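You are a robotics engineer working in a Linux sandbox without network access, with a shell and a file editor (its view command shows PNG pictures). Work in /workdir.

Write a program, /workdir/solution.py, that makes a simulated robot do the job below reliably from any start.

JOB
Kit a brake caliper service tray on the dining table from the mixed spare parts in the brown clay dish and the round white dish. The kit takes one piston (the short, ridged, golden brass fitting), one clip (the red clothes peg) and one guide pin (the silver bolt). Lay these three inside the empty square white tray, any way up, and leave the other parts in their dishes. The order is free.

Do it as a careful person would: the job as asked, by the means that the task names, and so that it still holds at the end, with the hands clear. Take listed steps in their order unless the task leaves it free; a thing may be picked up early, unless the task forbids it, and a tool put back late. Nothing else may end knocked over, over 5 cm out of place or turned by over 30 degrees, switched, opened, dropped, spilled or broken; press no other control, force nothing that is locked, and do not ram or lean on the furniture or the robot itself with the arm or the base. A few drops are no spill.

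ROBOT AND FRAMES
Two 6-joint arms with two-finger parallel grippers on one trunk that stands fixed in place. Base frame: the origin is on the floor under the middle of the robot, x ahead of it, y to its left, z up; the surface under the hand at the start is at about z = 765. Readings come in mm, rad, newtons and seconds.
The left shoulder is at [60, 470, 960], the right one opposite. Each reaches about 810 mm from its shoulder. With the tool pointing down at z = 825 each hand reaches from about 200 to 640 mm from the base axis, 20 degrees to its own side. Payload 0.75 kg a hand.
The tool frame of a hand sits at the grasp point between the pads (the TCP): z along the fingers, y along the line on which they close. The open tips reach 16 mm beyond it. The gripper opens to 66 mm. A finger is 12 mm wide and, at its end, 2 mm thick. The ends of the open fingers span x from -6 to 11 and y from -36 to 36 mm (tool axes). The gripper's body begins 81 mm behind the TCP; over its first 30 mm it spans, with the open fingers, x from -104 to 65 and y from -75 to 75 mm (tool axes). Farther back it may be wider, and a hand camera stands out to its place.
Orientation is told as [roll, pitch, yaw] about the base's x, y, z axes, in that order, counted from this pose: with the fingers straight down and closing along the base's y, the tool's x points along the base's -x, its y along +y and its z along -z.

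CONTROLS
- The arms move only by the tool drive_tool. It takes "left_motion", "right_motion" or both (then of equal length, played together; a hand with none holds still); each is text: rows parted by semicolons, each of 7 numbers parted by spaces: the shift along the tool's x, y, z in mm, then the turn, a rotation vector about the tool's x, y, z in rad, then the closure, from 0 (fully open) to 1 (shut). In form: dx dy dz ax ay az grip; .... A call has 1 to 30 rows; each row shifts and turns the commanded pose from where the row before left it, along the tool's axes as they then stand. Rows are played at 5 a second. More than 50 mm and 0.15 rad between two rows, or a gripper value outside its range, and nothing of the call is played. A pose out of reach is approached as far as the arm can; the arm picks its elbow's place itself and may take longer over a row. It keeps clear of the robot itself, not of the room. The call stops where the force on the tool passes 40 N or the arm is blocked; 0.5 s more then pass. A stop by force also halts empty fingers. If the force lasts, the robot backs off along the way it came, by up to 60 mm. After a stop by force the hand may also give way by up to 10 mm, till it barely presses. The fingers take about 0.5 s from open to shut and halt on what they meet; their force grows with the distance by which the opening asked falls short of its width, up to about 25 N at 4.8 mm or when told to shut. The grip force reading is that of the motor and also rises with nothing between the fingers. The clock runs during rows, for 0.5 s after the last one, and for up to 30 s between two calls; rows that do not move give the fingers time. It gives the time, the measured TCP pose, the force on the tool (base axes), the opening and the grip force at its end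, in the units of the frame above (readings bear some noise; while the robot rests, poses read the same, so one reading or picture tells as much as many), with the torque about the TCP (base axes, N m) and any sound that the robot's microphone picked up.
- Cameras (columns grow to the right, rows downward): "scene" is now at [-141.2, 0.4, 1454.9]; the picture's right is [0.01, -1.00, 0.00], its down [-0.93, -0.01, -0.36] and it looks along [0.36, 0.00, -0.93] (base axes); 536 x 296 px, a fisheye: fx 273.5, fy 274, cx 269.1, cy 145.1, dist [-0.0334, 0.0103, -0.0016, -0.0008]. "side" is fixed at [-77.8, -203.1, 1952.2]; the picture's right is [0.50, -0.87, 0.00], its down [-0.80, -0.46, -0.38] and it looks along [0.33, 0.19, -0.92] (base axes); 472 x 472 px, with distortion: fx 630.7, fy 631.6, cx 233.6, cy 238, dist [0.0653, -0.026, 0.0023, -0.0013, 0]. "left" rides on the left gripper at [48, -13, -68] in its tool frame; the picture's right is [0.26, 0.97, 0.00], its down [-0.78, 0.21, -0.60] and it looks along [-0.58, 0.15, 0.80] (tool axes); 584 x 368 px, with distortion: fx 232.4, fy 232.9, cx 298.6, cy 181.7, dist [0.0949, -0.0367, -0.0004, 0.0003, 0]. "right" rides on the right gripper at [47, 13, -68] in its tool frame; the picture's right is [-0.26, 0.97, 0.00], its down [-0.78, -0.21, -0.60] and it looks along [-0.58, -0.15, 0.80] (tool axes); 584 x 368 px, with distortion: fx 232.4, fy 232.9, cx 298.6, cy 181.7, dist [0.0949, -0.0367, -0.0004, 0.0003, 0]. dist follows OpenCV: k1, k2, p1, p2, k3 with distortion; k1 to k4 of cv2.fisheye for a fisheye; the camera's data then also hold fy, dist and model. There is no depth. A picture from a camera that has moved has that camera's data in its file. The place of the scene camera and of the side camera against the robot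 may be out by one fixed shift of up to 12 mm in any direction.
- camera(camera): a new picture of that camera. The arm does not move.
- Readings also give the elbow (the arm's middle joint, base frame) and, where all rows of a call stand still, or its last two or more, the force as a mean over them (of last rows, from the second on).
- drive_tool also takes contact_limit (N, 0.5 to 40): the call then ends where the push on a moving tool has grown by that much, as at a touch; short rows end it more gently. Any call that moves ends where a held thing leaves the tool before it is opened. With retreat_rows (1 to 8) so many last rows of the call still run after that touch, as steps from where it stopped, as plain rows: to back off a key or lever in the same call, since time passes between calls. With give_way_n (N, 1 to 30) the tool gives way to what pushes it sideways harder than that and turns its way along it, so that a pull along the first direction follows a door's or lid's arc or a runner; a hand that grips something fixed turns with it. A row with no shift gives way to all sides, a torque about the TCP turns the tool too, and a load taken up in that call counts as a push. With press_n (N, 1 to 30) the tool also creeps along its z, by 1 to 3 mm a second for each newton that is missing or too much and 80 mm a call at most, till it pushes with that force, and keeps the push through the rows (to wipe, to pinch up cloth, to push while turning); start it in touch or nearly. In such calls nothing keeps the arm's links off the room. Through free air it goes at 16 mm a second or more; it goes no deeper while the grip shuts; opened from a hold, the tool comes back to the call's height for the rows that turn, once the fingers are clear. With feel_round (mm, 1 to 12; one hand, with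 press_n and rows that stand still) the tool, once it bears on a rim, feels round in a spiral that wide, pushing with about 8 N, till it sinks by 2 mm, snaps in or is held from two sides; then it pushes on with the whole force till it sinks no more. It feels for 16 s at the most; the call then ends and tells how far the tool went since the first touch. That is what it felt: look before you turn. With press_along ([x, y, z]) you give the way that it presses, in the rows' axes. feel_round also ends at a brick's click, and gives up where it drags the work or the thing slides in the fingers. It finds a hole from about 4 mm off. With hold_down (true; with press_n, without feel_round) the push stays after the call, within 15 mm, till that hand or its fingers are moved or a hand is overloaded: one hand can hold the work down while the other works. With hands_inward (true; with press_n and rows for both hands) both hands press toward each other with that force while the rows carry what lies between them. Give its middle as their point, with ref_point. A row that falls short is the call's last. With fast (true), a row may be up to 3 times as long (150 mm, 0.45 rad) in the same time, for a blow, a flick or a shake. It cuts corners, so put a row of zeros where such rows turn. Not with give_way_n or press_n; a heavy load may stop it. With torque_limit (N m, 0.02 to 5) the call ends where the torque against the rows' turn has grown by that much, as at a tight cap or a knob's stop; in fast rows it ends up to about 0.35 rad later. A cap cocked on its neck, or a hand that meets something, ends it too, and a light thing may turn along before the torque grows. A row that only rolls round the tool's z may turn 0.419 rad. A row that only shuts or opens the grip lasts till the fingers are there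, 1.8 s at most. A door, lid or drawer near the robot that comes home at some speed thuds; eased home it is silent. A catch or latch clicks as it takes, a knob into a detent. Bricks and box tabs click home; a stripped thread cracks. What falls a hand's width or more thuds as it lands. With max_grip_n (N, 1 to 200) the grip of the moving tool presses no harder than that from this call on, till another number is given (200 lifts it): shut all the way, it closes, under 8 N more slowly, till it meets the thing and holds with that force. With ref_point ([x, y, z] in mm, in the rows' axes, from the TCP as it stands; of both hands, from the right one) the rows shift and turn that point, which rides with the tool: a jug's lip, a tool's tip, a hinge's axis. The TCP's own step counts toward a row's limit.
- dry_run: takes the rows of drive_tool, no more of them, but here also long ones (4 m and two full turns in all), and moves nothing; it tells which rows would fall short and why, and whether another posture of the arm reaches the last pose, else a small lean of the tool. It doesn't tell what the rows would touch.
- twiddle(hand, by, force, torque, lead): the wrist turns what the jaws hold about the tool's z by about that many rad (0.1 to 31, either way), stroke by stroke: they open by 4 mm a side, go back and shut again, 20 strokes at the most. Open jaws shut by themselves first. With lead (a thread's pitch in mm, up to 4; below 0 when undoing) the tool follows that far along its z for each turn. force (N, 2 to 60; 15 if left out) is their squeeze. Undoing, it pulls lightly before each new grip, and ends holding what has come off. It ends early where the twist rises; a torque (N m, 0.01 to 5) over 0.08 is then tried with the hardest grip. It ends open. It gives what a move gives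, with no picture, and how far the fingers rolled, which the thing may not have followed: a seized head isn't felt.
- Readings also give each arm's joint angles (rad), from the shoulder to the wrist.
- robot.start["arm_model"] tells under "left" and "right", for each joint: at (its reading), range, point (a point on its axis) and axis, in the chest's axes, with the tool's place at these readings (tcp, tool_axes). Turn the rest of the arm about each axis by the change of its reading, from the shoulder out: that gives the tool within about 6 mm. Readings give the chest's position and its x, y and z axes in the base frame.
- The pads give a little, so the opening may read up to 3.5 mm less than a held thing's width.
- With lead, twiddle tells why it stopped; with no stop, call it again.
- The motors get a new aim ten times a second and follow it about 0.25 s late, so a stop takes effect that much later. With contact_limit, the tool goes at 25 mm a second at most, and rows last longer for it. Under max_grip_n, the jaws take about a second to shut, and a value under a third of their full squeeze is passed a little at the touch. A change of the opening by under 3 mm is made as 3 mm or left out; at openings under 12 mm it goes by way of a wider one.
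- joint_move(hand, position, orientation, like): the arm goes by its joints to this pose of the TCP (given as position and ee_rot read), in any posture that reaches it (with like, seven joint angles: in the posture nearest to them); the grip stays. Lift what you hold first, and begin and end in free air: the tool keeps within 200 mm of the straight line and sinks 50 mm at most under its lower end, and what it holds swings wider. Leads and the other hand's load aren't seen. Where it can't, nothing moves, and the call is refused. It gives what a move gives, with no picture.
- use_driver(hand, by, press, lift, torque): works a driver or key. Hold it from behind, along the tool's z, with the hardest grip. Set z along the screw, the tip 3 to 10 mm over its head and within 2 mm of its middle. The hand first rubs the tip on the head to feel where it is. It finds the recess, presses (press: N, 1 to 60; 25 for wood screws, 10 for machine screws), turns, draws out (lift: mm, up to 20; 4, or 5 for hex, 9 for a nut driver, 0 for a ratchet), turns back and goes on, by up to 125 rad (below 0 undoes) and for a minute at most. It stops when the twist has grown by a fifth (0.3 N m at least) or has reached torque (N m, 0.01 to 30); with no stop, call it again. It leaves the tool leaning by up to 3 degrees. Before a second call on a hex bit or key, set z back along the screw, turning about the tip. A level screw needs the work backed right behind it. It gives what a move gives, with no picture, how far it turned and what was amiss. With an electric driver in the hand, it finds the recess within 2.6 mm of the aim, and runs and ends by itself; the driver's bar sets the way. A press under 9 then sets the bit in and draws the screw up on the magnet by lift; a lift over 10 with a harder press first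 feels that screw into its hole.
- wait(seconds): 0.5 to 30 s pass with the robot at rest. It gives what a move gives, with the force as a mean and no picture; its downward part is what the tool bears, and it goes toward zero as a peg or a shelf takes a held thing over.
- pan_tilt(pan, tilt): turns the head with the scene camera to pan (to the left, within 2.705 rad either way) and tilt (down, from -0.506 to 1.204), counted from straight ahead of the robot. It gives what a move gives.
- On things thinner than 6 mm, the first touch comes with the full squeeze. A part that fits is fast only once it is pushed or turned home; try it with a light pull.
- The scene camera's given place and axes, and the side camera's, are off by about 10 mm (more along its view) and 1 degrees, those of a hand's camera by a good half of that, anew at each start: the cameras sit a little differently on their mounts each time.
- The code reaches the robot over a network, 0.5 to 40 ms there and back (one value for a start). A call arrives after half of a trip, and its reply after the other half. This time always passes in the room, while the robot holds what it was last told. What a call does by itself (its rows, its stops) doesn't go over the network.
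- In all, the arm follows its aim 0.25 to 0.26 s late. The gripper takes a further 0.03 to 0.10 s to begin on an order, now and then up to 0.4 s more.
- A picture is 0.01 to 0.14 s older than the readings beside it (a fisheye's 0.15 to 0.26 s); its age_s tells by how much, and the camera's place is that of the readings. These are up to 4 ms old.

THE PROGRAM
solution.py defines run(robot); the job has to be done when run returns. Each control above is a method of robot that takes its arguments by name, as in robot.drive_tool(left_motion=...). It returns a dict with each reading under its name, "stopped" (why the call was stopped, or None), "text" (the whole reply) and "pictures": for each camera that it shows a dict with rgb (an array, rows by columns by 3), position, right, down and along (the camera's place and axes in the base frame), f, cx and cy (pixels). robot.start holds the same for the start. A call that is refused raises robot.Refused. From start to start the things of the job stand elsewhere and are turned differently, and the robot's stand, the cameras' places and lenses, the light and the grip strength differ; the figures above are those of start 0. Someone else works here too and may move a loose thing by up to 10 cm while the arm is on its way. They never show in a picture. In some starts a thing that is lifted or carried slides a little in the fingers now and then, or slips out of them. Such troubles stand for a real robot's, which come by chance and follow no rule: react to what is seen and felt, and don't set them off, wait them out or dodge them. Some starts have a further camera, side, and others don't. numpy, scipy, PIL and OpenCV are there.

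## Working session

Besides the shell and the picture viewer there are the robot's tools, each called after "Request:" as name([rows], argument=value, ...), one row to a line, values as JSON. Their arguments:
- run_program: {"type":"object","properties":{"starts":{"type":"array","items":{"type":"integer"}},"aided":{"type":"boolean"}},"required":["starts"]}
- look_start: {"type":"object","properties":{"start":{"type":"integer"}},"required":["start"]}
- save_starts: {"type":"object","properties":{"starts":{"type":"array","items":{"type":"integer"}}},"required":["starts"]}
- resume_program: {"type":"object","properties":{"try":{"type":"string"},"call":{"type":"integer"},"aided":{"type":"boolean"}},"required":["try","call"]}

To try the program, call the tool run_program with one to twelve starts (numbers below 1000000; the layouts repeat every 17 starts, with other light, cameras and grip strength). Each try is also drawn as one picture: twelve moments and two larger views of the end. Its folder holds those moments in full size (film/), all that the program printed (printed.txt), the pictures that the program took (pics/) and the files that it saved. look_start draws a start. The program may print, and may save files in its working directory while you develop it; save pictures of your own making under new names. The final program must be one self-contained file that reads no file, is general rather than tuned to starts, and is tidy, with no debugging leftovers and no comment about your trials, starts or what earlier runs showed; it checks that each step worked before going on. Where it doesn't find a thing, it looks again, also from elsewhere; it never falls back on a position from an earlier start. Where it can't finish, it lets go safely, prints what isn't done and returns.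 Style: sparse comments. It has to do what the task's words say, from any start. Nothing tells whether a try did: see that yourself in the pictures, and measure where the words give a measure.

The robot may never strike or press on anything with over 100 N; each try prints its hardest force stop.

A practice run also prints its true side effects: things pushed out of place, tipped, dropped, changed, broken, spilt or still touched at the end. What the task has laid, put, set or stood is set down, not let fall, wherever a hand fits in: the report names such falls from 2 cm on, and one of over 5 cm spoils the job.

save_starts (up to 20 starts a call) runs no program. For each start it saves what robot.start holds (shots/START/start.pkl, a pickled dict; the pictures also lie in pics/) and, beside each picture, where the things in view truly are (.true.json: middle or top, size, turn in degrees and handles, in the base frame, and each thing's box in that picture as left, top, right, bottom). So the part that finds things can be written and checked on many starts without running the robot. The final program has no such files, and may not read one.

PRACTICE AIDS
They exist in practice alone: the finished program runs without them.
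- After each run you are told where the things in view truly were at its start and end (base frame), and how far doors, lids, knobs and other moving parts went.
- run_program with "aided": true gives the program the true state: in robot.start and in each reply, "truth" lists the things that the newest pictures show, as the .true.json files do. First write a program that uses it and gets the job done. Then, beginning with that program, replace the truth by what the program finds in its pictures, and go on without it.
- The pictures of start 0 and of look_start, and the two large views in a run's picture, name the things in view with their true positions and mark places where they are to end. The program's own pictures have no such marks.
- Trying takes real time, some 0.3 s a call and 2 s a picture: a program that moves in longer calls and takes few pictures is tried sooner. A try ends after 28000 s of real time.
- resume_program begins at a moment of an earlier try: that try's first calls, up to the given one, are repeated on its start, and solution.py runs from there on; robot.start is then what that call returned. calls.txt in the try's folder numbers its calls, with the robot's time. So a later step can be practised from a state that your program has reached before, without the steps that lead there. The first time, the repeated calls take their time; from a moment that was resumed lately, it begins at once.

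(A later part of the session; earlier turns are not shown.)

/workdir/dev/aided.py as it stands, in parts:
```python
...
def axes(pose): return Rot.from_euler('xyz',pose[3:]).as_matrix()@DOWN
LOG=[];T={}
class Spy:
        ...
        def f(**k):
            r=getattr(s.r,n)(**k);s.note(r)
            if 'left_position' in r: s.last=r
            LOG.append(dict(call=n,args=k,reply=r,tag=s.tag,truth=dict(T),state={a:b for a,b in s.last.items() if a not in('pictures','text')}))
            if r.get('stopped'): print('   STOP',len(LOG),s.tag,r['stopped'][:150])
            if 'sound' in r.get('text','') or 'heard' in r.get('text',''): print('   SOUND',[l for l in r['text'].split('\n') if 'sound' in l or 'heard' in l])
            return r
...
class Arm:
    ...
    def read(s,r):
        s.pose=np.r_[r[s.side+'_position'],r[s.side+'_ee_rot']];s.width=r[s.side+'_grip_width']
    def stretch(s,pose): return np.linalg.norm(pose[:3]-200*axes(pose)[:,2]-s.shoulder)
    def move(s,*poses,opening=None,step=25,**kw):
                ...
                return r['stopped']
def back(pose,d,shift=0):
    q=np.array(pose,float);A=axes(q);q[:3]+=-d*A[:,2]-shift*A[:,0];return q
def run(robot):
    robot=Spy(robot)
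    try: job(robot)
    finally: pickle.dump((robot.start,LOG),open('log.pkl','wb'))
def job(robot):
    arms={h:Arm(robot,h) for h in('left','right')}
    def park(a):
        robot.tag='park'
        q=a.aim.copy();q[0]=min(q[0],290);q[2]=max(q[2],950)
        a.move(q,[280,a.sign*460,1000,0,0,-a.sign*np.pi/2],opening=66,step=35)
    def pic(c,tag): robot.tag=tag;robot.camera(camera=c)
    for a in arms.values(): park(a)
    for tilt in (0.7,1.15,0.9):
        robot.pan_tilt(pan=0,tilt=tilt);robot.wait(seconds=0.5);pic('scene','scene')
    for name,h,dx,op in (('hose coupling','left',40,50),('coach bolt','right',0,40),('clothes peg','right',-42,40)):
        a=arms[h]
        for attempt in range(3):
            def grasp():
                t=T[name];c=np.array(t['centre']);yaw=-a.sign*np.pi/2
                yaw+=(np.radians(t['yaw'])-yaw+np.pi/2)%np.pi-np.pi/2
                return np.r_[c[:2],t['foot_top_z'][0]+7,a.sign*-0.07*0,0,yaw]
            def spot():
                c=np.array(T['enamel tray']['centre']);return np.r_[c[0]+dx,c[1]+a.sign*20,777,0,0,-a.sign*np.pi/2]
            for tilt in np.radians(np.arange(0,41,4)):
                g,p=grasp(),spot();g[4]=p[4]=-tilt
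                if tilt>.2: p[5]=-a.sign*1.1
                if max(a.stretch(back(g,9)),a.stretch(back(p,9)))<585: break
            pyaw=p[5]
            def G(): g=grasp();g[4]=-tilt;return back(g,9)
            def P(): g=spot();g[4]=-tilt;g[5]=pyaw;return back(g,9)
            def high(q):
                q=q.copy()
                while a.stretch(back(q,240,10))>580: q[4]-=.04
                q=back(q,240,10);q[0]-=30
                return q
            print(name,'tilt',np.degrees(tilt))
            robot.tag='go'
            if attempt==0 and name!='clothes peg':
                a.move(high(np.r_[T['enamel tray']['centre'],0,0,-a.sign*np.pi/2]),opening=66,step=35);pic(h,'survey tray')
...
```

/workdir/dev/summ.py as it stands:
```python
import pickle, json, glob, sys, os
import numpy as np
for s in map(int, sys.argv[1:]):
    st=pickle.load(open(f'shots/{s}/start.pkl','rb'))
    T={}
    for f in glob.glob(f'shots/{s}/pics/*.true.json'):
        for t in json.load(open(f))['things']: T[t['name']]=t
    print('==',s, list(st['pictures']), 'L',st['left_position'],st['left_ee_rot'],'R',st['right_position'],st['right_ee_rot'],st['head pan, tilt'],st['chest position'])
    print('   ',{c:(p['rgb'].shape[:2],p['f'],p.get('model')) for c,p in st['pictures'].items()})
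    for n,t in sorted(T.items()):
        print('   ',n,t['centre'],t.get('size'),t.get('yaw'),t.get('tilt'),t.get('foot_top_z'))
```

View /workdir/dev/m.png

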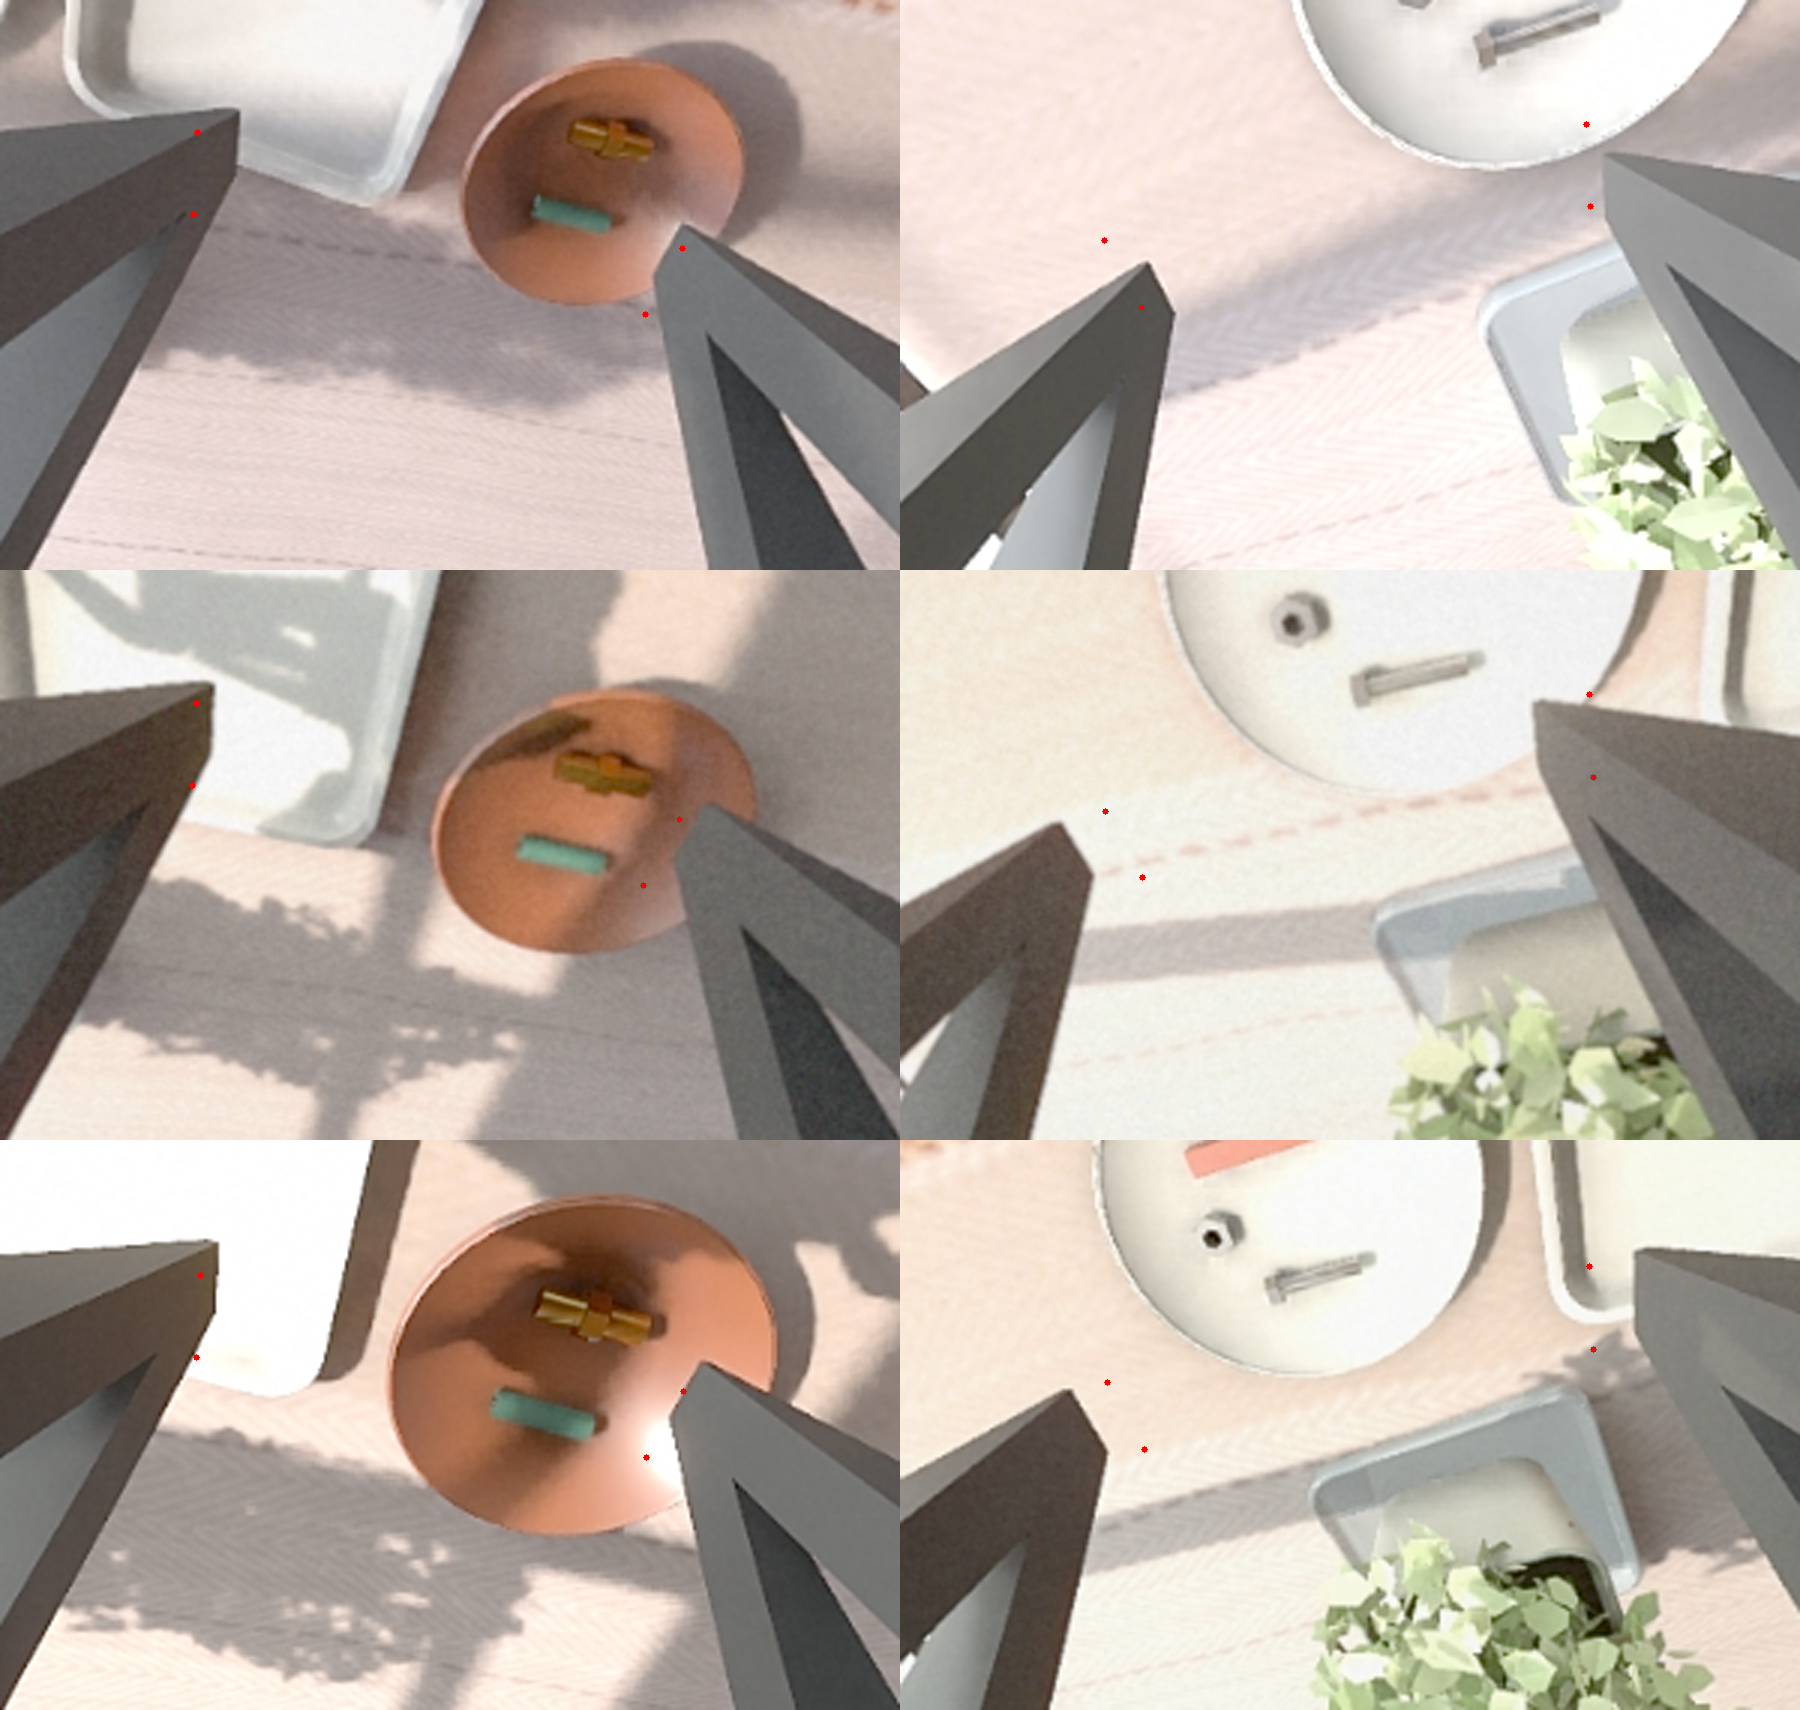

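Request:
save_starts(starts=[17,18,19,20,21,22,23,24,25,26,27,28,29,30,31,32,33,34,35,36])

```text
shots/17: start.pkl, pics/000_scene.true.json, pics/000_right.true.json, pics/000_left.true.json, pics/000_side.true.json
shots/18: start.pkl, pics/000_scene.true.json, pics/000_right.true.json, pics/000_left.true.json, pics/000_side.true.json
shots/19: start.pkl, pics/000_scene.true.json, pics/000_right.true.json, pics/000_left.true.json, pics/000_side.true.json
shots/20: start.pkl, pics/000_scene.true.json, pics/000_right.true.json, pics/000_left.true.json, pics/000_side.true.json
shots/21: start.pkl, pics/000_scene.true.json, pics/000_right.true.json, pics/000_left.true.json, pics/000_side.true.json
shots/22: start.pkl, pics/000_scene.true.json, pics/000_right.true.json, pics/000_left.true.json, pics/000_side.true.json
shots/23: start.pkl, pics/000_scene.true.json, pics/000_right.true.json, pics/000_left.true.json, pics/000_side.true.json
shots/24: start.pkl, pics/000_scene.true.json, pics/000_right.true.json, pics/000_left.true.json, pics/000_side.true.json
shots/25: start.pkl, pics/000_scene.true.json, pics/000_right.true.json, pics/000_left.true.json, pics/000_side.true.json
shots/26: start.pkl, pics/000_scene.true.json, pics/000_right.true.json, pics/000_left.true.json, pics/000_side.true.json
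shots/27: start.pkl, pics/000_scene.true.json, pics/000_right.true.json, pics/000_left.true.json, pics/000_side.true.json
shots/28: start.pkl, pics/000_scene.true.json, pics/000_right.true.json, pics/000_left.true.json, pics/000_side.true.json
shots/29: start.pkl, pics/000_scene.true.json, pics/000_right.true.json, pics/000_left.true.json, pics/000_side.true.json
shots/30: start.pkl, pics/000_scene.true.json, pics/000_right.true.json, pics/000_left.true.json, pics/000_side.true.json
shots/31: start.pkl, pics/000_scene.true.json, pics/000_right.true.json, pics/000_left.true.json, pics/000_side.true.json
shots/32: start.pkl, pics/000_scene.true.json, pics/000_right.true.json, pics/000_left.true.json, pics/000_side.true.json
shots/33: start.pkl, pics/000_scene.true.json, pics/000_right.true.json, pics/000_left.true.json, pics/000_side.true.json
shots/34: start.pkl, pics/000_scene.true.json, pics/000_right.true.json, pics/000_left.true.json, pics/000_side.true.json
shots/35: start.pkl, pics/000_scene.true.json, pics/000_right.true.json, pics/000_left.true.json, pics/000_side.true.json
shots/36: start.pkl, pics/000_scene.true.json, pics/000_right.true.json, pics/000_left.true.json, pics/000_side.true.json
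```

```bash
cd /workdir && python3 - <<'EOF'
s=open('dev/aided.py').read()
head=s[:s.index('def back(')]
head+='''    def settle(s,pose,tol=2.5,tries=3,**kw):
        st=s.move(pose,**kw)
        for i in range(tries):
            e=pose-s.pose;e[3:]=(e[3:]+np.pi)%(2*np.pi)-np.pi
            if st or np.linalg.norm(e[:3])<tol: break
            st=s.move(s.aim+e*[1,1,1,0,0,0])
        e=pose-s.pose;print('  settle',i,np.round(e[:3],1),'bias',np.round((s.aim-s.pose)[:3],1),np.round(np.degrees((s.aim-s.pose)[3:]),1))
        return st
    def nudge(s,p,**kw):
        q=s.aim.copy();q[:3]+=p[:3]-s.pose[:3];return s.move(q,**kw)
    def touch(s,g):
        out=[]
        for i in range(12):
            z=s.pose[2];q=s.aim.copy();q[2]-=3.5;q[:2]+=np.clip(g[:2]-s.pose[:2],-3,3)*.5
            st=s.move(q);out.append((round(float(z-s.pose[2]),1),s.robot.last[s.side+'_force'][2]))
            if st or (len(out)>1 and out[-1][0]+out[-2][0]<2.5) or s.pose[2]<g[2]-10: break
        print('  touch',out,'at',np.round((s.pose-g)[:3],1),'bias',np.round((s.aim-s.pose)[:3],1))
        q=s.aim.copy();q[2]=s.pose[2];s.move(q)
'''
tail='''def back(pose,d,shift=0):
    q=np.array(pose,float);A=axes(q);q[:3]+=-d*A[:,2]+shift*A[:,0];return q
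def up(p,z): q=np.array(p,float);q[2]=z;return q
def run(robot):
    robot=Spy(robot)
    try: job(robot)
    finally: pickle.dump((robot.start,LOG),open('log.pkl','wb'))
def lean(a,pt,yaw,pref=(0,0),wr=2.,rmax=9,f=lambda q:back(q,9)):
    best=None
    for r in range(-rmax,rmax+1,3):
        for p in range(-45,4,3):
            q=f(np.r_[pt,np.radians([r,p]),yaw])
            c=np.hypot(wr*(r-pref[0]),p-pref[1])+10*max(0,max(a.stretch(q),a.stretch(up(q,max(q[2],845))))-588)
            if best is None or c<best[0]: best=(c,q)
    return best
def job(robot):
    arms={h:Arm(robot,h) for h in('left','right')}
    def park(a):
        robot.tag='park'
        q=a.aim.copy();q[0]=min(q[0],290);q[2]=max(q[2],950)
        a.move(q,[280,a.sign*460,1000,0,0,-a.sign*np.pi/2],opening=66,step=35)
    def pic(c,tag): robot.tag=tag;robot.camera(camera=c)
    def survey(a,pt,tag,d=240):
        robot.tag='go'
        q=lean(a,np.array(pt)-[30,0,0],-a.sign*np.pi/2,f=lambda q:back(q,d,.42*(d+68)-48))[1]
        a.move(q,opening=66,step=35);pic(a.side,tag)
    for a in arms.values(): park(a)
    robot.pan_tilt(pan=0,tilt=.8);robot.wait(seconds=0.5);pic('scene','scene')
    last=None
    for name,dx,op in (('hose coupling',36,50),('coach bolt',0,40),('clothes peg',-34,40)):
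        def plan(a):
            t=T[name];c=np.array(t['centre']);y0=-a.sign*np.pi/2
            yaw=y0+(np.radians(t['yaw'])-y0+np.pi/2)%np.pi-np.pi/2
            tc=np.array(T['enamel tray']['centre']);sp=np.r_[tc[0]+dx,tc[1]+a.sign*15,777]
            c1,p=lean(a,sp,y0,wr=1.3,rmax=21)
            pr=np.degrees(p[3:5])*.5
            c2,g=lean(a,np.r_[c[:2],t['foot_top_z'][0]+7],yaw,pref=(pr[0]-a.sign*3,pr[1]))
            return c1+c2,g,p
        for attempt in range(3):
            a=min(arms.values(),key=lambda a:plan(a)[0]);h=a.side
            if last is not a:
                if last: survey(last,T['enamel tray']['centre'],'final tray');park(last)
                survey(a,T['enamel tray']['centre'],'survey tray')
            last=a
            G=lambda:plan(a)[1]
            P=lambda:plan(a)[2]
            print(name,h,'lean',np.round(np.degrees(G()[3:5])),np.round(np.degrees(P()[3:5])))
            survey(a,T[name]['centre'],name+' 240',200)
            robot.tag='go';a.move(back(G(),110,10));pic(h,name+' 110')
            for k in range(3):
                g=G();robot.tag='go';a.settle(up(g,g[2]+32),opening=op,step=15);pic(h,name+' 40')
                if np.linalg.norm(G()[:3]-g[:3])<6: break
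                a.move(back(g,90),back(G(),90))
            g=G()
            robot.tag='descend'
            a.nudge(up(g,g[2]+9),step=8);a.touch(g)
            robot.tag=name+' held close';a.move(a.aim,opening=0);w=a.width
            z=858 if name=='hose coupling' else 838
            st=a.move(up(g,z),step=15);pic('scene',name+' held lift')
            print('  width',w,a.width,'z',a.pose[2])
            if a.width>4:
                for k in range(2):
                    p=P()
                    st=a.move(up(p,z-10),step=20);pic(h,name+' held over');pic('scene',name+' held over')
                    if st or np.linalg.norm(P()[:3]-p[:3])<8: break
            ok=a.width>4
            if ok:
                p=P();a.move(up(p,p[2]+8),step=12);a.touch(p)
                ok=a.width>4
                a.move(a.aim,opening=w+14)
            robot.tag=name+' held away'
            a.move(up(a.aim,a.aim[2]+40),step=15);a.move(back(a.aim,80,20),opening=66);pic(h,name+' after')
            print('  now',T[name]['centre'],T[name]['yaw'],T[name]['tilt'])
            if ok: break
    survey(a,T['enamel tray']['centre'],'final tray');park(a)
    pic('scene','end')
'''
open('dev/aided.py','w').write(head+tail)
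EOF
cp dev/aided.py solution.py; python3 dev/summ.py 17 18 19 20 34 35 36| grep "==\|tray\|bolt"
```

```text
== 17 ['scene', 'right', 'left', 'side'] L [276.3, 88.6, 1079.5] [0.014, 0.009, -0.002] R [366.9, -200.9, 1008.3] [-0.009, 0.009, 0.0] [-0.307, 1.166] [0.1, -0.3, 960.1]
    coach bolt [405.0, -220.0, 777.0] [46.0, 14.0, 14.0] -90.0 0 [770.0, 784.0]
    enamel tray [362.0, -14.0, 777.0] [180.0, 180.0, 20.0] -7.0 1 [766.0, 788.0]
== 18 ['scene', 'right', 'left', 'side'] L [377.3, 181.2, 1006.9] [0.009, 0.009, 0.0] R [334.7, -114.8, 980.7] [-0.013, 0.007, 0.0] [-0.239, 0.876] [-0.1, 0.0, 960.0]
    coach bolt [567.0, -150.0, 777.0] [46.0, 14.0, 14.0] -90.0 0 [770.0, 784.0]
    enamel tray [530.0, 62.0, 776.0] [180.0, 180.0, 20.0] 93.0 0 [766.0, 786.0]
== 19 ['scene', 'right', 'left', 'side'] L [412.5, 237.1, 1019.1] [0.009, 0.011, -0.002] R [387.0, -157.3, 978.1] [-0.011, 0.01, 0.0] [0.452, 0.641] [0.0, 0.0, 959.8]
    coach bolt [405.0, -114.0, 777.0] [46.0, 14.0, 14.0] -90.0 0 [770.0, 784.0]
    enamel tray [363.0, 90.0, 776.0] [180.0, 180.0, 20.0] -174.0 0 [766.0, 786.0]
== 20 ['scene', 'right', 'left', 'side'] L [333.5, 120.9, 1035.8] [0.009, 0.007, -0.002] R [325.4, -138.4, 1003.5] [-0.011, 0.009, 0.002] [-0.442, 0.766] [-0.1, 0.1, 959.9]
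    coach bolt [454.0, -150.0, 777.0] [46.0, 14.0, 14.0] -90.0 0 [770.0, 784.0]
    enamel tray [419.0, 50.0, 776.0] [180.0, 180.0, 20.0] -90.0 0 [766.0, 786.0]
== 34 ['scene', 'right', 'left', 'side'] L [337.2, 110.0, 1030.8] [0.014, 0.011, -0.002] R [362.9, -207.7, 1017.9] [-0.007, 0.007, 0.001] [0.246, 1.166] [0.1, 0.0, 960.1]
    coach bolt [405.0, -220.0, 777.0] [46.0, 14.0, 14.0] -90.0 0 [770.0, 784.0]
    enamel tray [362.0, -14.0, 777.0] [180.0, 180.0, 20.0] -7.0 0 [766.0, 788.0]
== 35 ['scene', 'right', 'left', 'side'] L [313.8, 165.2, 1084.7] [0.011, 0.007, 0.0] R [318.3, -155.1, 1025.0] [-0.01, 0.005, 0.0] [0.103, 1.19] [0.1, 0.0, 959.9]
    coach bolt [567.0, -150.0, 777.0] [46.0, 14.0, 14.0] -90.0 0 [770.0, 784.0]
    enamel tray [530.0, 62.0, 776.0] [180.0, 180.0, 20.0] 92.0 0 [766.0, 786.0]
== 36 ['scene', 'right', 'left', 'side'] L [348.5, 231.7, 1056.6] [0.009, 0.01, -0.002] R [331.1, -126.0, 1044.2] [-0.01, 0.007, -0.002] [-0.311, 0.703] [-0.1, -0.1, 960.1]
    coach bolt [405.0, -114.0, 777.0] [46.0, 14.0, 14.0] -90.0 0 [770.0, 784.0]
    enamel tray [363.0, 90.0, 776.0] [180.0, 180.0, 20.0] -174.0 0 [766.0, 786.0]
```

Request:
run_program(starts=[18,2,3,4,5,6,9,10,11,12,16,25], aided=true)

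```text
start 18: the program ran to its end; ended at 103 s after 106 calls; force stops 0; side effects: none; picture: runs/005_start18/film.png
truly, at the start (base frame, mm): hose coupling middle [547.0, 250.0, 782.0], turned -90.0 degrees; enamel tray middle [530.0, 62.0, 776.0], turned 93.0 degrees; clothes peg middle [502.0, -150.0, 773.0], turned -90.0 degrees; coach bolt middle [567.0, -150.0, 777.0], turned -90.0 degrees; clothes peg jaw middle [502.0, -155.0, 781.0], turned to -0.0 degrees (shut 0.0, open 11.0); saucer dish middle [532.0, -150.0, 777.0], turned -90.0 degrees; hex nut middle [535.0, -190.0, 774.0], turned -90.0 degrees; clay casserole dish middle [572.0, 250.0, 787.0], turned -90.0 degrees; battery cell middle [602.0, 250.0, 778.0], turned -90.0 degrees; basil plant middle [754.0, -103.0, 943.0], turned -82.0 degrees
truly, at the end (base frame, mm): hose coupling middle [555.0, 76.0, 781.0], turned -85.0 degrees; enamel tray middle [518.0, 56.0, 776.0], turned 92.0 degrees; clothes peg middle [489.0, 42.0, 773.0], turned -95.0 degrees; coach bolt middle [520.0, 43.0, 777.0], turned -96.0 degrees; clay casserole dish middle [553.0, 251.0, 787.0], turned -90.0 degrees; battery cell middle [584.0, 251.0, 778.0], turned -91.0 degrees; hex nut middle [539.0, -195.0, 774.0], turned -88.0 degrees
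truly, parts that move: clothes peg jaw turns from 0 (shut) to 11 (open) degrees: -0 at the start, -0 to -0 on the way, -0 at the end
 hose coupling held close clay casserole dish [566.0, 251.0, 787.0] -92.0 -> [555.0, 251.0, 787.0] -90.0
   MOVED 21 hose coupling held close battery cell [596.0, 250.0, 778.0] -92.0 -> [585.0, 251.0, 778.0] -91.0
  width 20.9 20.9 z 839.0
  touch [(4.5, 4.1), (4.3, 5.2), (1.7, 4.5), (-0.1, 7.5)] at [ 1.7 -0.9  5.8] bias [ -4.4   1.2 -11.8]
  now [565.0, 81.0, 781.0] -85.0 0
coach bolt right lean [ -6. -15.] [-18. -30.]
  settle 1 [-1.4 -0.6 -0.6] bias [ 0.8  0.6 -2.9] [-0.3  0.4  0.1]
  touch [(4.4, 5.2), (2.5, 5.1), (1.7, 7.5), (0.4, 11.0)] at [2.2 1.7 5. ] bias [ -5.   -3.3 -12.9]
  width 12.9 12.9 z 812.4
  touch [(1.1, 6.6), (-0.1, 6.6)] at [ 2.3  0.8 10.7] bias [-3.2  0.6 -9.7]
  now [532.0, 50.0, 777.0] -97.0 0
clothes peg right lean [ -3. -12.] [-15. -24.]
  settle 1 [ 0.3 -1.   0.3] bias [ 2.   1.4 -3.2] [-0.2  0.2 -0.1]
  touch [(2.4, 5.7), (3.6, 6.1), (3.5, 5.9), (-0.2, 9.3), (0.1, 13.0)] at [1.6 2.4 2.9] bias [ -3.3  -6.4 -14.6]
   MOVED 83 clothes peg held close saucer dish [534.0, -151.0, 777.0] -89.0 -> [537.0, -153.0, 777.0] -88.0
   MOVED 83 clothes peg held close hex nut [537.0, -191.0, 774.0] -89.0 -> [545.0, -192.0, 774.0] -88.0
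   MOVED 84 clothes peg held close saucer dish [537.0, -153.0, 777.0] -88.0 -> [531.0, -156.0, 777.0] -87.0
   MOVED 84 clothes peg held close hex nut [545.0, -192.0, 774.0] -88.0 -> [539.0, -195.0, 774.0] -88.0
  width 10.4 10.4 z 817.1
  touch [(3.4, 4.6), (2.7, 6.7), (0.7, 8.1), (2.7, 6.4), (2.6, 8.5), (0.0, 10.6), (0.0, 9.9)] at [1.1 2.1 4.8] bias [ -7.6  -6.3 -21.3]
   MOVED 97 clothes peg held over hose coupling [565.0, 83.0, 781.0] -85.0 -> [561.0, 79.0, 781.0] -85.0
   MOVED 97 clothes peg held over enamel tray [529.0, 64.0, 776.0] 92.0 -> [525.0, 59.0, 776.0] 92.0
   MOVED 97 clothes peg held over coach bolt [531.0, 50.0, 777.0] -97.0 -> [526.0, 46.0, 777.0] -97.0
   MOVED 98 clothes peg held over hose coupling [561.0, 79.0, 781.0] -85.0 -> [558.0, 79.0, 781.0] -85.0
   MOVED 98 clothes peg held over enamel tray [525.0, 59.0, 776.0] 92.0 -> [521.0, 59.0, 776.0] 92.0
   MOVED 98 clothes peg held over coach bolt [526.0, 46.0, 777.0] -97.0 -> [523.0, 46.0, 777.0] -97.0
   MOVED 99 clothes peg held away hose coupling [558.0, 79.0, 781.0] -85.0 -> [555.0, 76.0, 781.0] -85.0
   MOVED 99 clothes peg held away enamel tray [521.0, 59.0, 776.0] 92.0 -> [518.0, 56.0, 776.0] 92.0
   MOVED 99 clothes peg held away coach bolt [523.0, 46.0, 777.0] -97.0 -> [520.0, 43.0, 777.0] -96.0
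  now [489.0, 42.0, 773.0] -95.0 0

start 2: the program ran to its end; ended at 100 s after 105 calls; force stops 0; side effects: none; picture: runs/005_start2/film.png
truly, at the start (base frame, mm): hose coupling middle [385.0, 286.0, 782.0], turned -90.0 degrees; enamel tray middle [363.0, 90.0, 776.0], turned -174.0 degrees; clothes peg middle [340.0, -114.0, 773.0], turned -90.0 degrees; coach bolt middle [405.0, -114.0, 777.0], turned -90.0 degrees; clothes peg jaw middle [340.0, -119.0, 781.0], turned to -0.0 degrees (shut 0.0, open 11.0); saucer dish middle [370.0, -114.0, 777.0], turned -90.0 degrees; hex nut middle [373.0, -154.0, 774.0], turned -90.0 degrees; clay casserole dish middle [410.0, 286.0, 787.0], turned -90.0 degrees; battery cell middle [440.0, 286.0, 778.0], turned -90.0 degrees; basil plant middle [592.0, -66.0, 943.0], turned -82.0 degrees; plant saucer middle [595.0, -68.0, 774.0], turned -82.0 degrees
truly, at the end (base frame, mm): hose coupling middle [392.0, 104.0, 781.0], turned -89.0 degrees; enamel tray middle [357.0, 91.0, 776.0], turned -174.0 degrees; clothes peg middle [325.0, 72.0, 773.0], turned -94.0 degrees; coach bolt middle [361.0, 77.0, 777.0], turned -95.0 degrees; clay casserole dish middle [397.0, 286.0, 787.0], turned -89.0 degrees; battery cell middle [428.0, 287.0, 778.0], turned -90.0 degrees; hex nut middle [357.0, -152.0, 774.0], turned -98.0 degrees; saucer dish middle [358.0, -112.0, 777.0], turned -98.0 degrees; clothes peg jaw middle [325.0, 67.0, 781.0], turned to -0.0 degrees (shut 0.0, open 11.0)
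truly, parts that move: clothes peg jaw turns from 0 (shut) to 11 (open) degrees: -0 at the start, -0 to -0 on the way, -0 at the end
90.0
   MOVED 16 descend battery cell [437.0, 286.0, 778.0] -90.0 -> [434.0, 286.0, 778.0] -90.0
  touch [(3.3, 6.9), (3.9, 6.2), (1.4, 12.1), (0.2, 15.5)] at [ 0.6 -0.8  0.2] bias [ -4.5   5.3 -11.4]
   MOVED 20 hose coupling held close clay casserole dish [403.0, 286.0, 787.0] -90.0 -> [397.0, 286.0, 787.0] -89.0
   MOVED 20 hose coupling held close battery cell [433.0, 286.0, 778.0] -90.0 -> [428.0, 287.0, 778.0] -90.0
  width 20.8 20.8 z 849.2
  touch [(2.3, 4.9), (3.3, 5.4), (4.2, 4.2), (2.8, 6.2), (0.1, 9.8), (0.2, 11.2)] at [ 0.9 -1.8  0.7] bias [ -2.7   6.  -13.7]
   MOVED 34 hose coupling held over enamel tray [363.0, 90.0, 776.0] -174.0 -> [358.0, 90.0, 776.0] -174.0
  now [392.0, 104.0, 781.0] -89.0 0
coach bolt right lean [ 0. -6.] [ -3. -12.]
  settle 1 [-0.7 -0.2 -0.5] bias [-0.7  0.9 -4.6] [ 0.1  0.  -0.3]
   MOVED 53 descend clothes peg [340.0, -114.0, 774.0] -90.0 -> [342.0, -114.0, 782.0] -90.0
   MOVED 53 descend saucer dish [371.0, -114.0, 777.0] -90.0 -> [372.0, -114.0, 782.0] -90.0
   MOVED 53 descend hex nut [374.0, -154.0, 774.0] -90.0 -> [375.0, -154.0, 778.0] -90.0
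  touch [(2.6, 6.1), (0.7, 9.5), (1.9, 11.5), (0.5, 14.4)] at [2.2 3.2 6.6] bias [ -6.2  -8.2 -16.2]
   MOVED 55 descend clothes peg [342.0, -114.0, 784.0] -90.0 -> [342.0, -109.0, 773.0] -95.0
   MOVED 55 descend saucer dish [372.0, -114.0, 783.0] -90.0 -> [372.0, -111.0, 777.0] -95.0
   MOVED 55 descend hex nut [375.0, -154.0, 780.0] -90.0 -> [371.0, -151.0, 774.0] -95.0
  width 12.8 12.8 z 820.7
  touch [(5.5, 4.6), (1.8, 8.1), (0.5, 8.8)] at [0.6 2.6 9.2] bias [ -2.6  -6.8 -11.7]
  now [361.0, 77.0, 777.0] -95.0 0
clothes peg right lean [ 0. -3.] [-3. -6.]
  settle 1 [-0.8 -1.  -0.7] bias [-2.8 -2.8 -8.8] [0.4 0.9 0. ]
  touch [(4.2, 5.5), (3.7, 5.8), (0.4, 13.4), (0.0, 14.8)] at [1.2 2.5 1. ] bias [ -3.5  -7.1 -14.8]
   MOVED 83 descend clothes peg [342.0, -107.0, 773.0] -96.0 -> [340.0, -110.0, 773.0] -96.0
   MOVED 83 descend saucer dish [372.0, -110.0, 777.0] -96.0 -> [370.0, -113.0, 777.0] -96.0
   MOVED 83 descend hex nut [371.0, -150.0, 774.0] -96.0 -> [369.0, -153.0, 774.0] -96.0
   MOVED 84 clothes peg held close saucer dish [370.0, -113.0, 777.0] -96.0 -> [358.0, -112.0, 777.0] -98.0
   MOVED 84 clothes peg held close hex nut [369.0, -153.0, 774.0] -96.0 -> [358.0, -152.0, 774.0] -98.0
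  width 10.6 10.6 z 825.6
  touch [(4.6, 3.6), (5.4, 3.6), (4.0, 4.9), (-0.2, 7.6), (0.0, 9.7)] at [0.7 0.6 3.9] bias [ -2.5  -1.5 -13.4]
  now [325.0, 72.0, 773.0] -94.0 0

start 3: the program ran to its end; ended at 98 s after 103 calls; force stops 1, the hardest at 54 N; side effects: none; picture: runs/005_start3/film.png
truly, at the start (base frame, mm): hose coupling middle [434.0, 250.0, 782.0], turned -90.0 degrees; enamel tray middle [419.0, 50.0, 776.0], turned -90.0 degrees; clothes peg middle [389.0, -150.0, 773.0], turned -90.0 degrees; coach bolt middle [454.0, -150.0, 777.0], turned -90.0 degrees; clothes peg jaw middle [389.0, -155.0, 781.0], turned to -0.0 degrees (shut 0.0, open 11.0); saucer dish middle [419.0, -150.0, 777.0], turned -90.0 degrees; hex nut middle [422.0, -190.0, 774.0], turned -90.0 degrees; basil plant middle [641.0, -103.0, 943.0], turned -82.0 degrees; clay casserole dish middle [459.0, 250.0, 787.0], turned -90.0 degrees; battery cell middle [489.0, 250.0, 778.0], turned -90.0 degrees; plant saucer middle [644.0, -105.0, 774.0], turned -82.0 degrees
truly, at the end (base frame, mm): hose coupling middle [443.0, 57.0, 781.0], turned -87.0 degrees; enamel tray middle [406.0, 37.0, 776.0], turned -89.0 degrees; clothes peg middle [376.0, 22.0, 773.0], turned -88.0 degrees; coach bolt middle [411.0, 25.0, 777.0], turned -89.0 degrees; clay casserole dish middle [437.0, 253.0, 787.0], turned -92.0 degrees; battery cell middle [467.0, 251.0, 778.0], turned -92.0 degrees; hex nut middle [427.0, -194.0, 774.0], turned -90.0 degrees; saucer dish middle [420.0, -154.0, 777.0], turned -87.0 degrees
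truly, parts that move: clothes peg jaw turns from 0 (shut) to 11 (open) degrees: -0 at the start, -0 to -0 on the way, -0 at the end
1.2 -0.2] bias [ -4.2   4.  -12.8]
   MOVED 34 hose coupling held over enamel tray [419.0, 49.0, 775.0] -90.0 -> [422.0, 46.0, 776.0] -89.0
   STOP 35 hose coupling held over stopped in row 1 (left hand): the force on the tool passed its limit at 54 N (the readings are from after the stop); the commanded pose is now the mea
   MOVED 35 hose coupling held over enamel tray [422.0, 46.0, 776.0] -89.0 -> [418.0, 46.0, 776.0] -89.0
  now [455.0, 65.0, 781.0] -89.0 0
coach bolt right lean [ 0. -6.] [-6. -9.]
  settle 1 [-1.4 -1.4 -0.7] bias [-5.9 -1.6 -6. ] [ 0.4  0.6 -0.2]
  touch [(1.1, 8.6), (0.4, 10.3)] at [1.5 2.  7.5] bias [ -7.8  -5.  -11.5]
  width 12.9 12.9 z 816.3
  touch [(3.9, 6.1), (1.8, 8.6), (0.0, 10.2)] at [3.7 2.1 7.1] bias [-8.2 -4.4 -9.6]
   MOVED 67 coach bolt held away hose coupling [453.0, 64.0, 781.0] -89.0 -> [451.0, 62.0, 781.0] -89.0
  now [420.0, 30.0, 777.0] -89.0 0
clothes peg right lean [ 0. -3.] [-3. -3.]
  settle 1 [-0.2 -0.1  1.3] bias [-6.5 -1.9 -5.4] [ 0.5  0.6 -0.4]
  touch [(4.7, 6.0), (2.7, 6.5), (0.3, 12.3), (0.0, 16.2)] at [0.6 1.8 2.6] bias [ -6.   -5.2 -13. ]
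   MOVED 82 descend clothes peg [391.0, -149.0, 773.0] -89.0 -> [389.0, -151.0, 773.0] -89.0
   MOVED 82 descend saucer dish [421.0, -149.0, 777.0] -89.0 -> [419.0, -151.0, 777.0] -89.0
   MOVED 83 clothes peg held close saucer dish [419.0, -151.0, 777.0] -89.0 -> [424.0, -151.0, 777.0] -87.0
   MOVED 83 clothes peg held close hex nut [423.0, -191.0, 774.0] -89.0 -> [431.0, -190.0, 774.0] -91.0
   MOVED 84 clothes peg held close saucer dish [424.0, -151.0, 777.0] -87.0 -> [420.0, -154.0, 777.0] -87.0
   MOVED 84 clothes peg held close hex nut [431.0, -190.0, 774.0] -91.0 -> [427.0, -194.0, 774.0] -90.0
  width 10.5 10.5 z 820.3
  touch [(6.1, 4.6), (3.0, 4.1), (1.3, 6.9), (0.3, 11.1)] at [1.6 1.5 3.4] bias [-6.2 -3.  -9.4]
   MOVED 95 clothes peg held over hose coupling [451.0, 62.0, 781.0] -89.0 -> [447.0, 61.0, 781.0] -88.0
   MOVED 95 clothes peg held over enamel tray [415.0, 43.0, 776.0] -89.0 -> [410.0, 42.0, 776.0] -90.0
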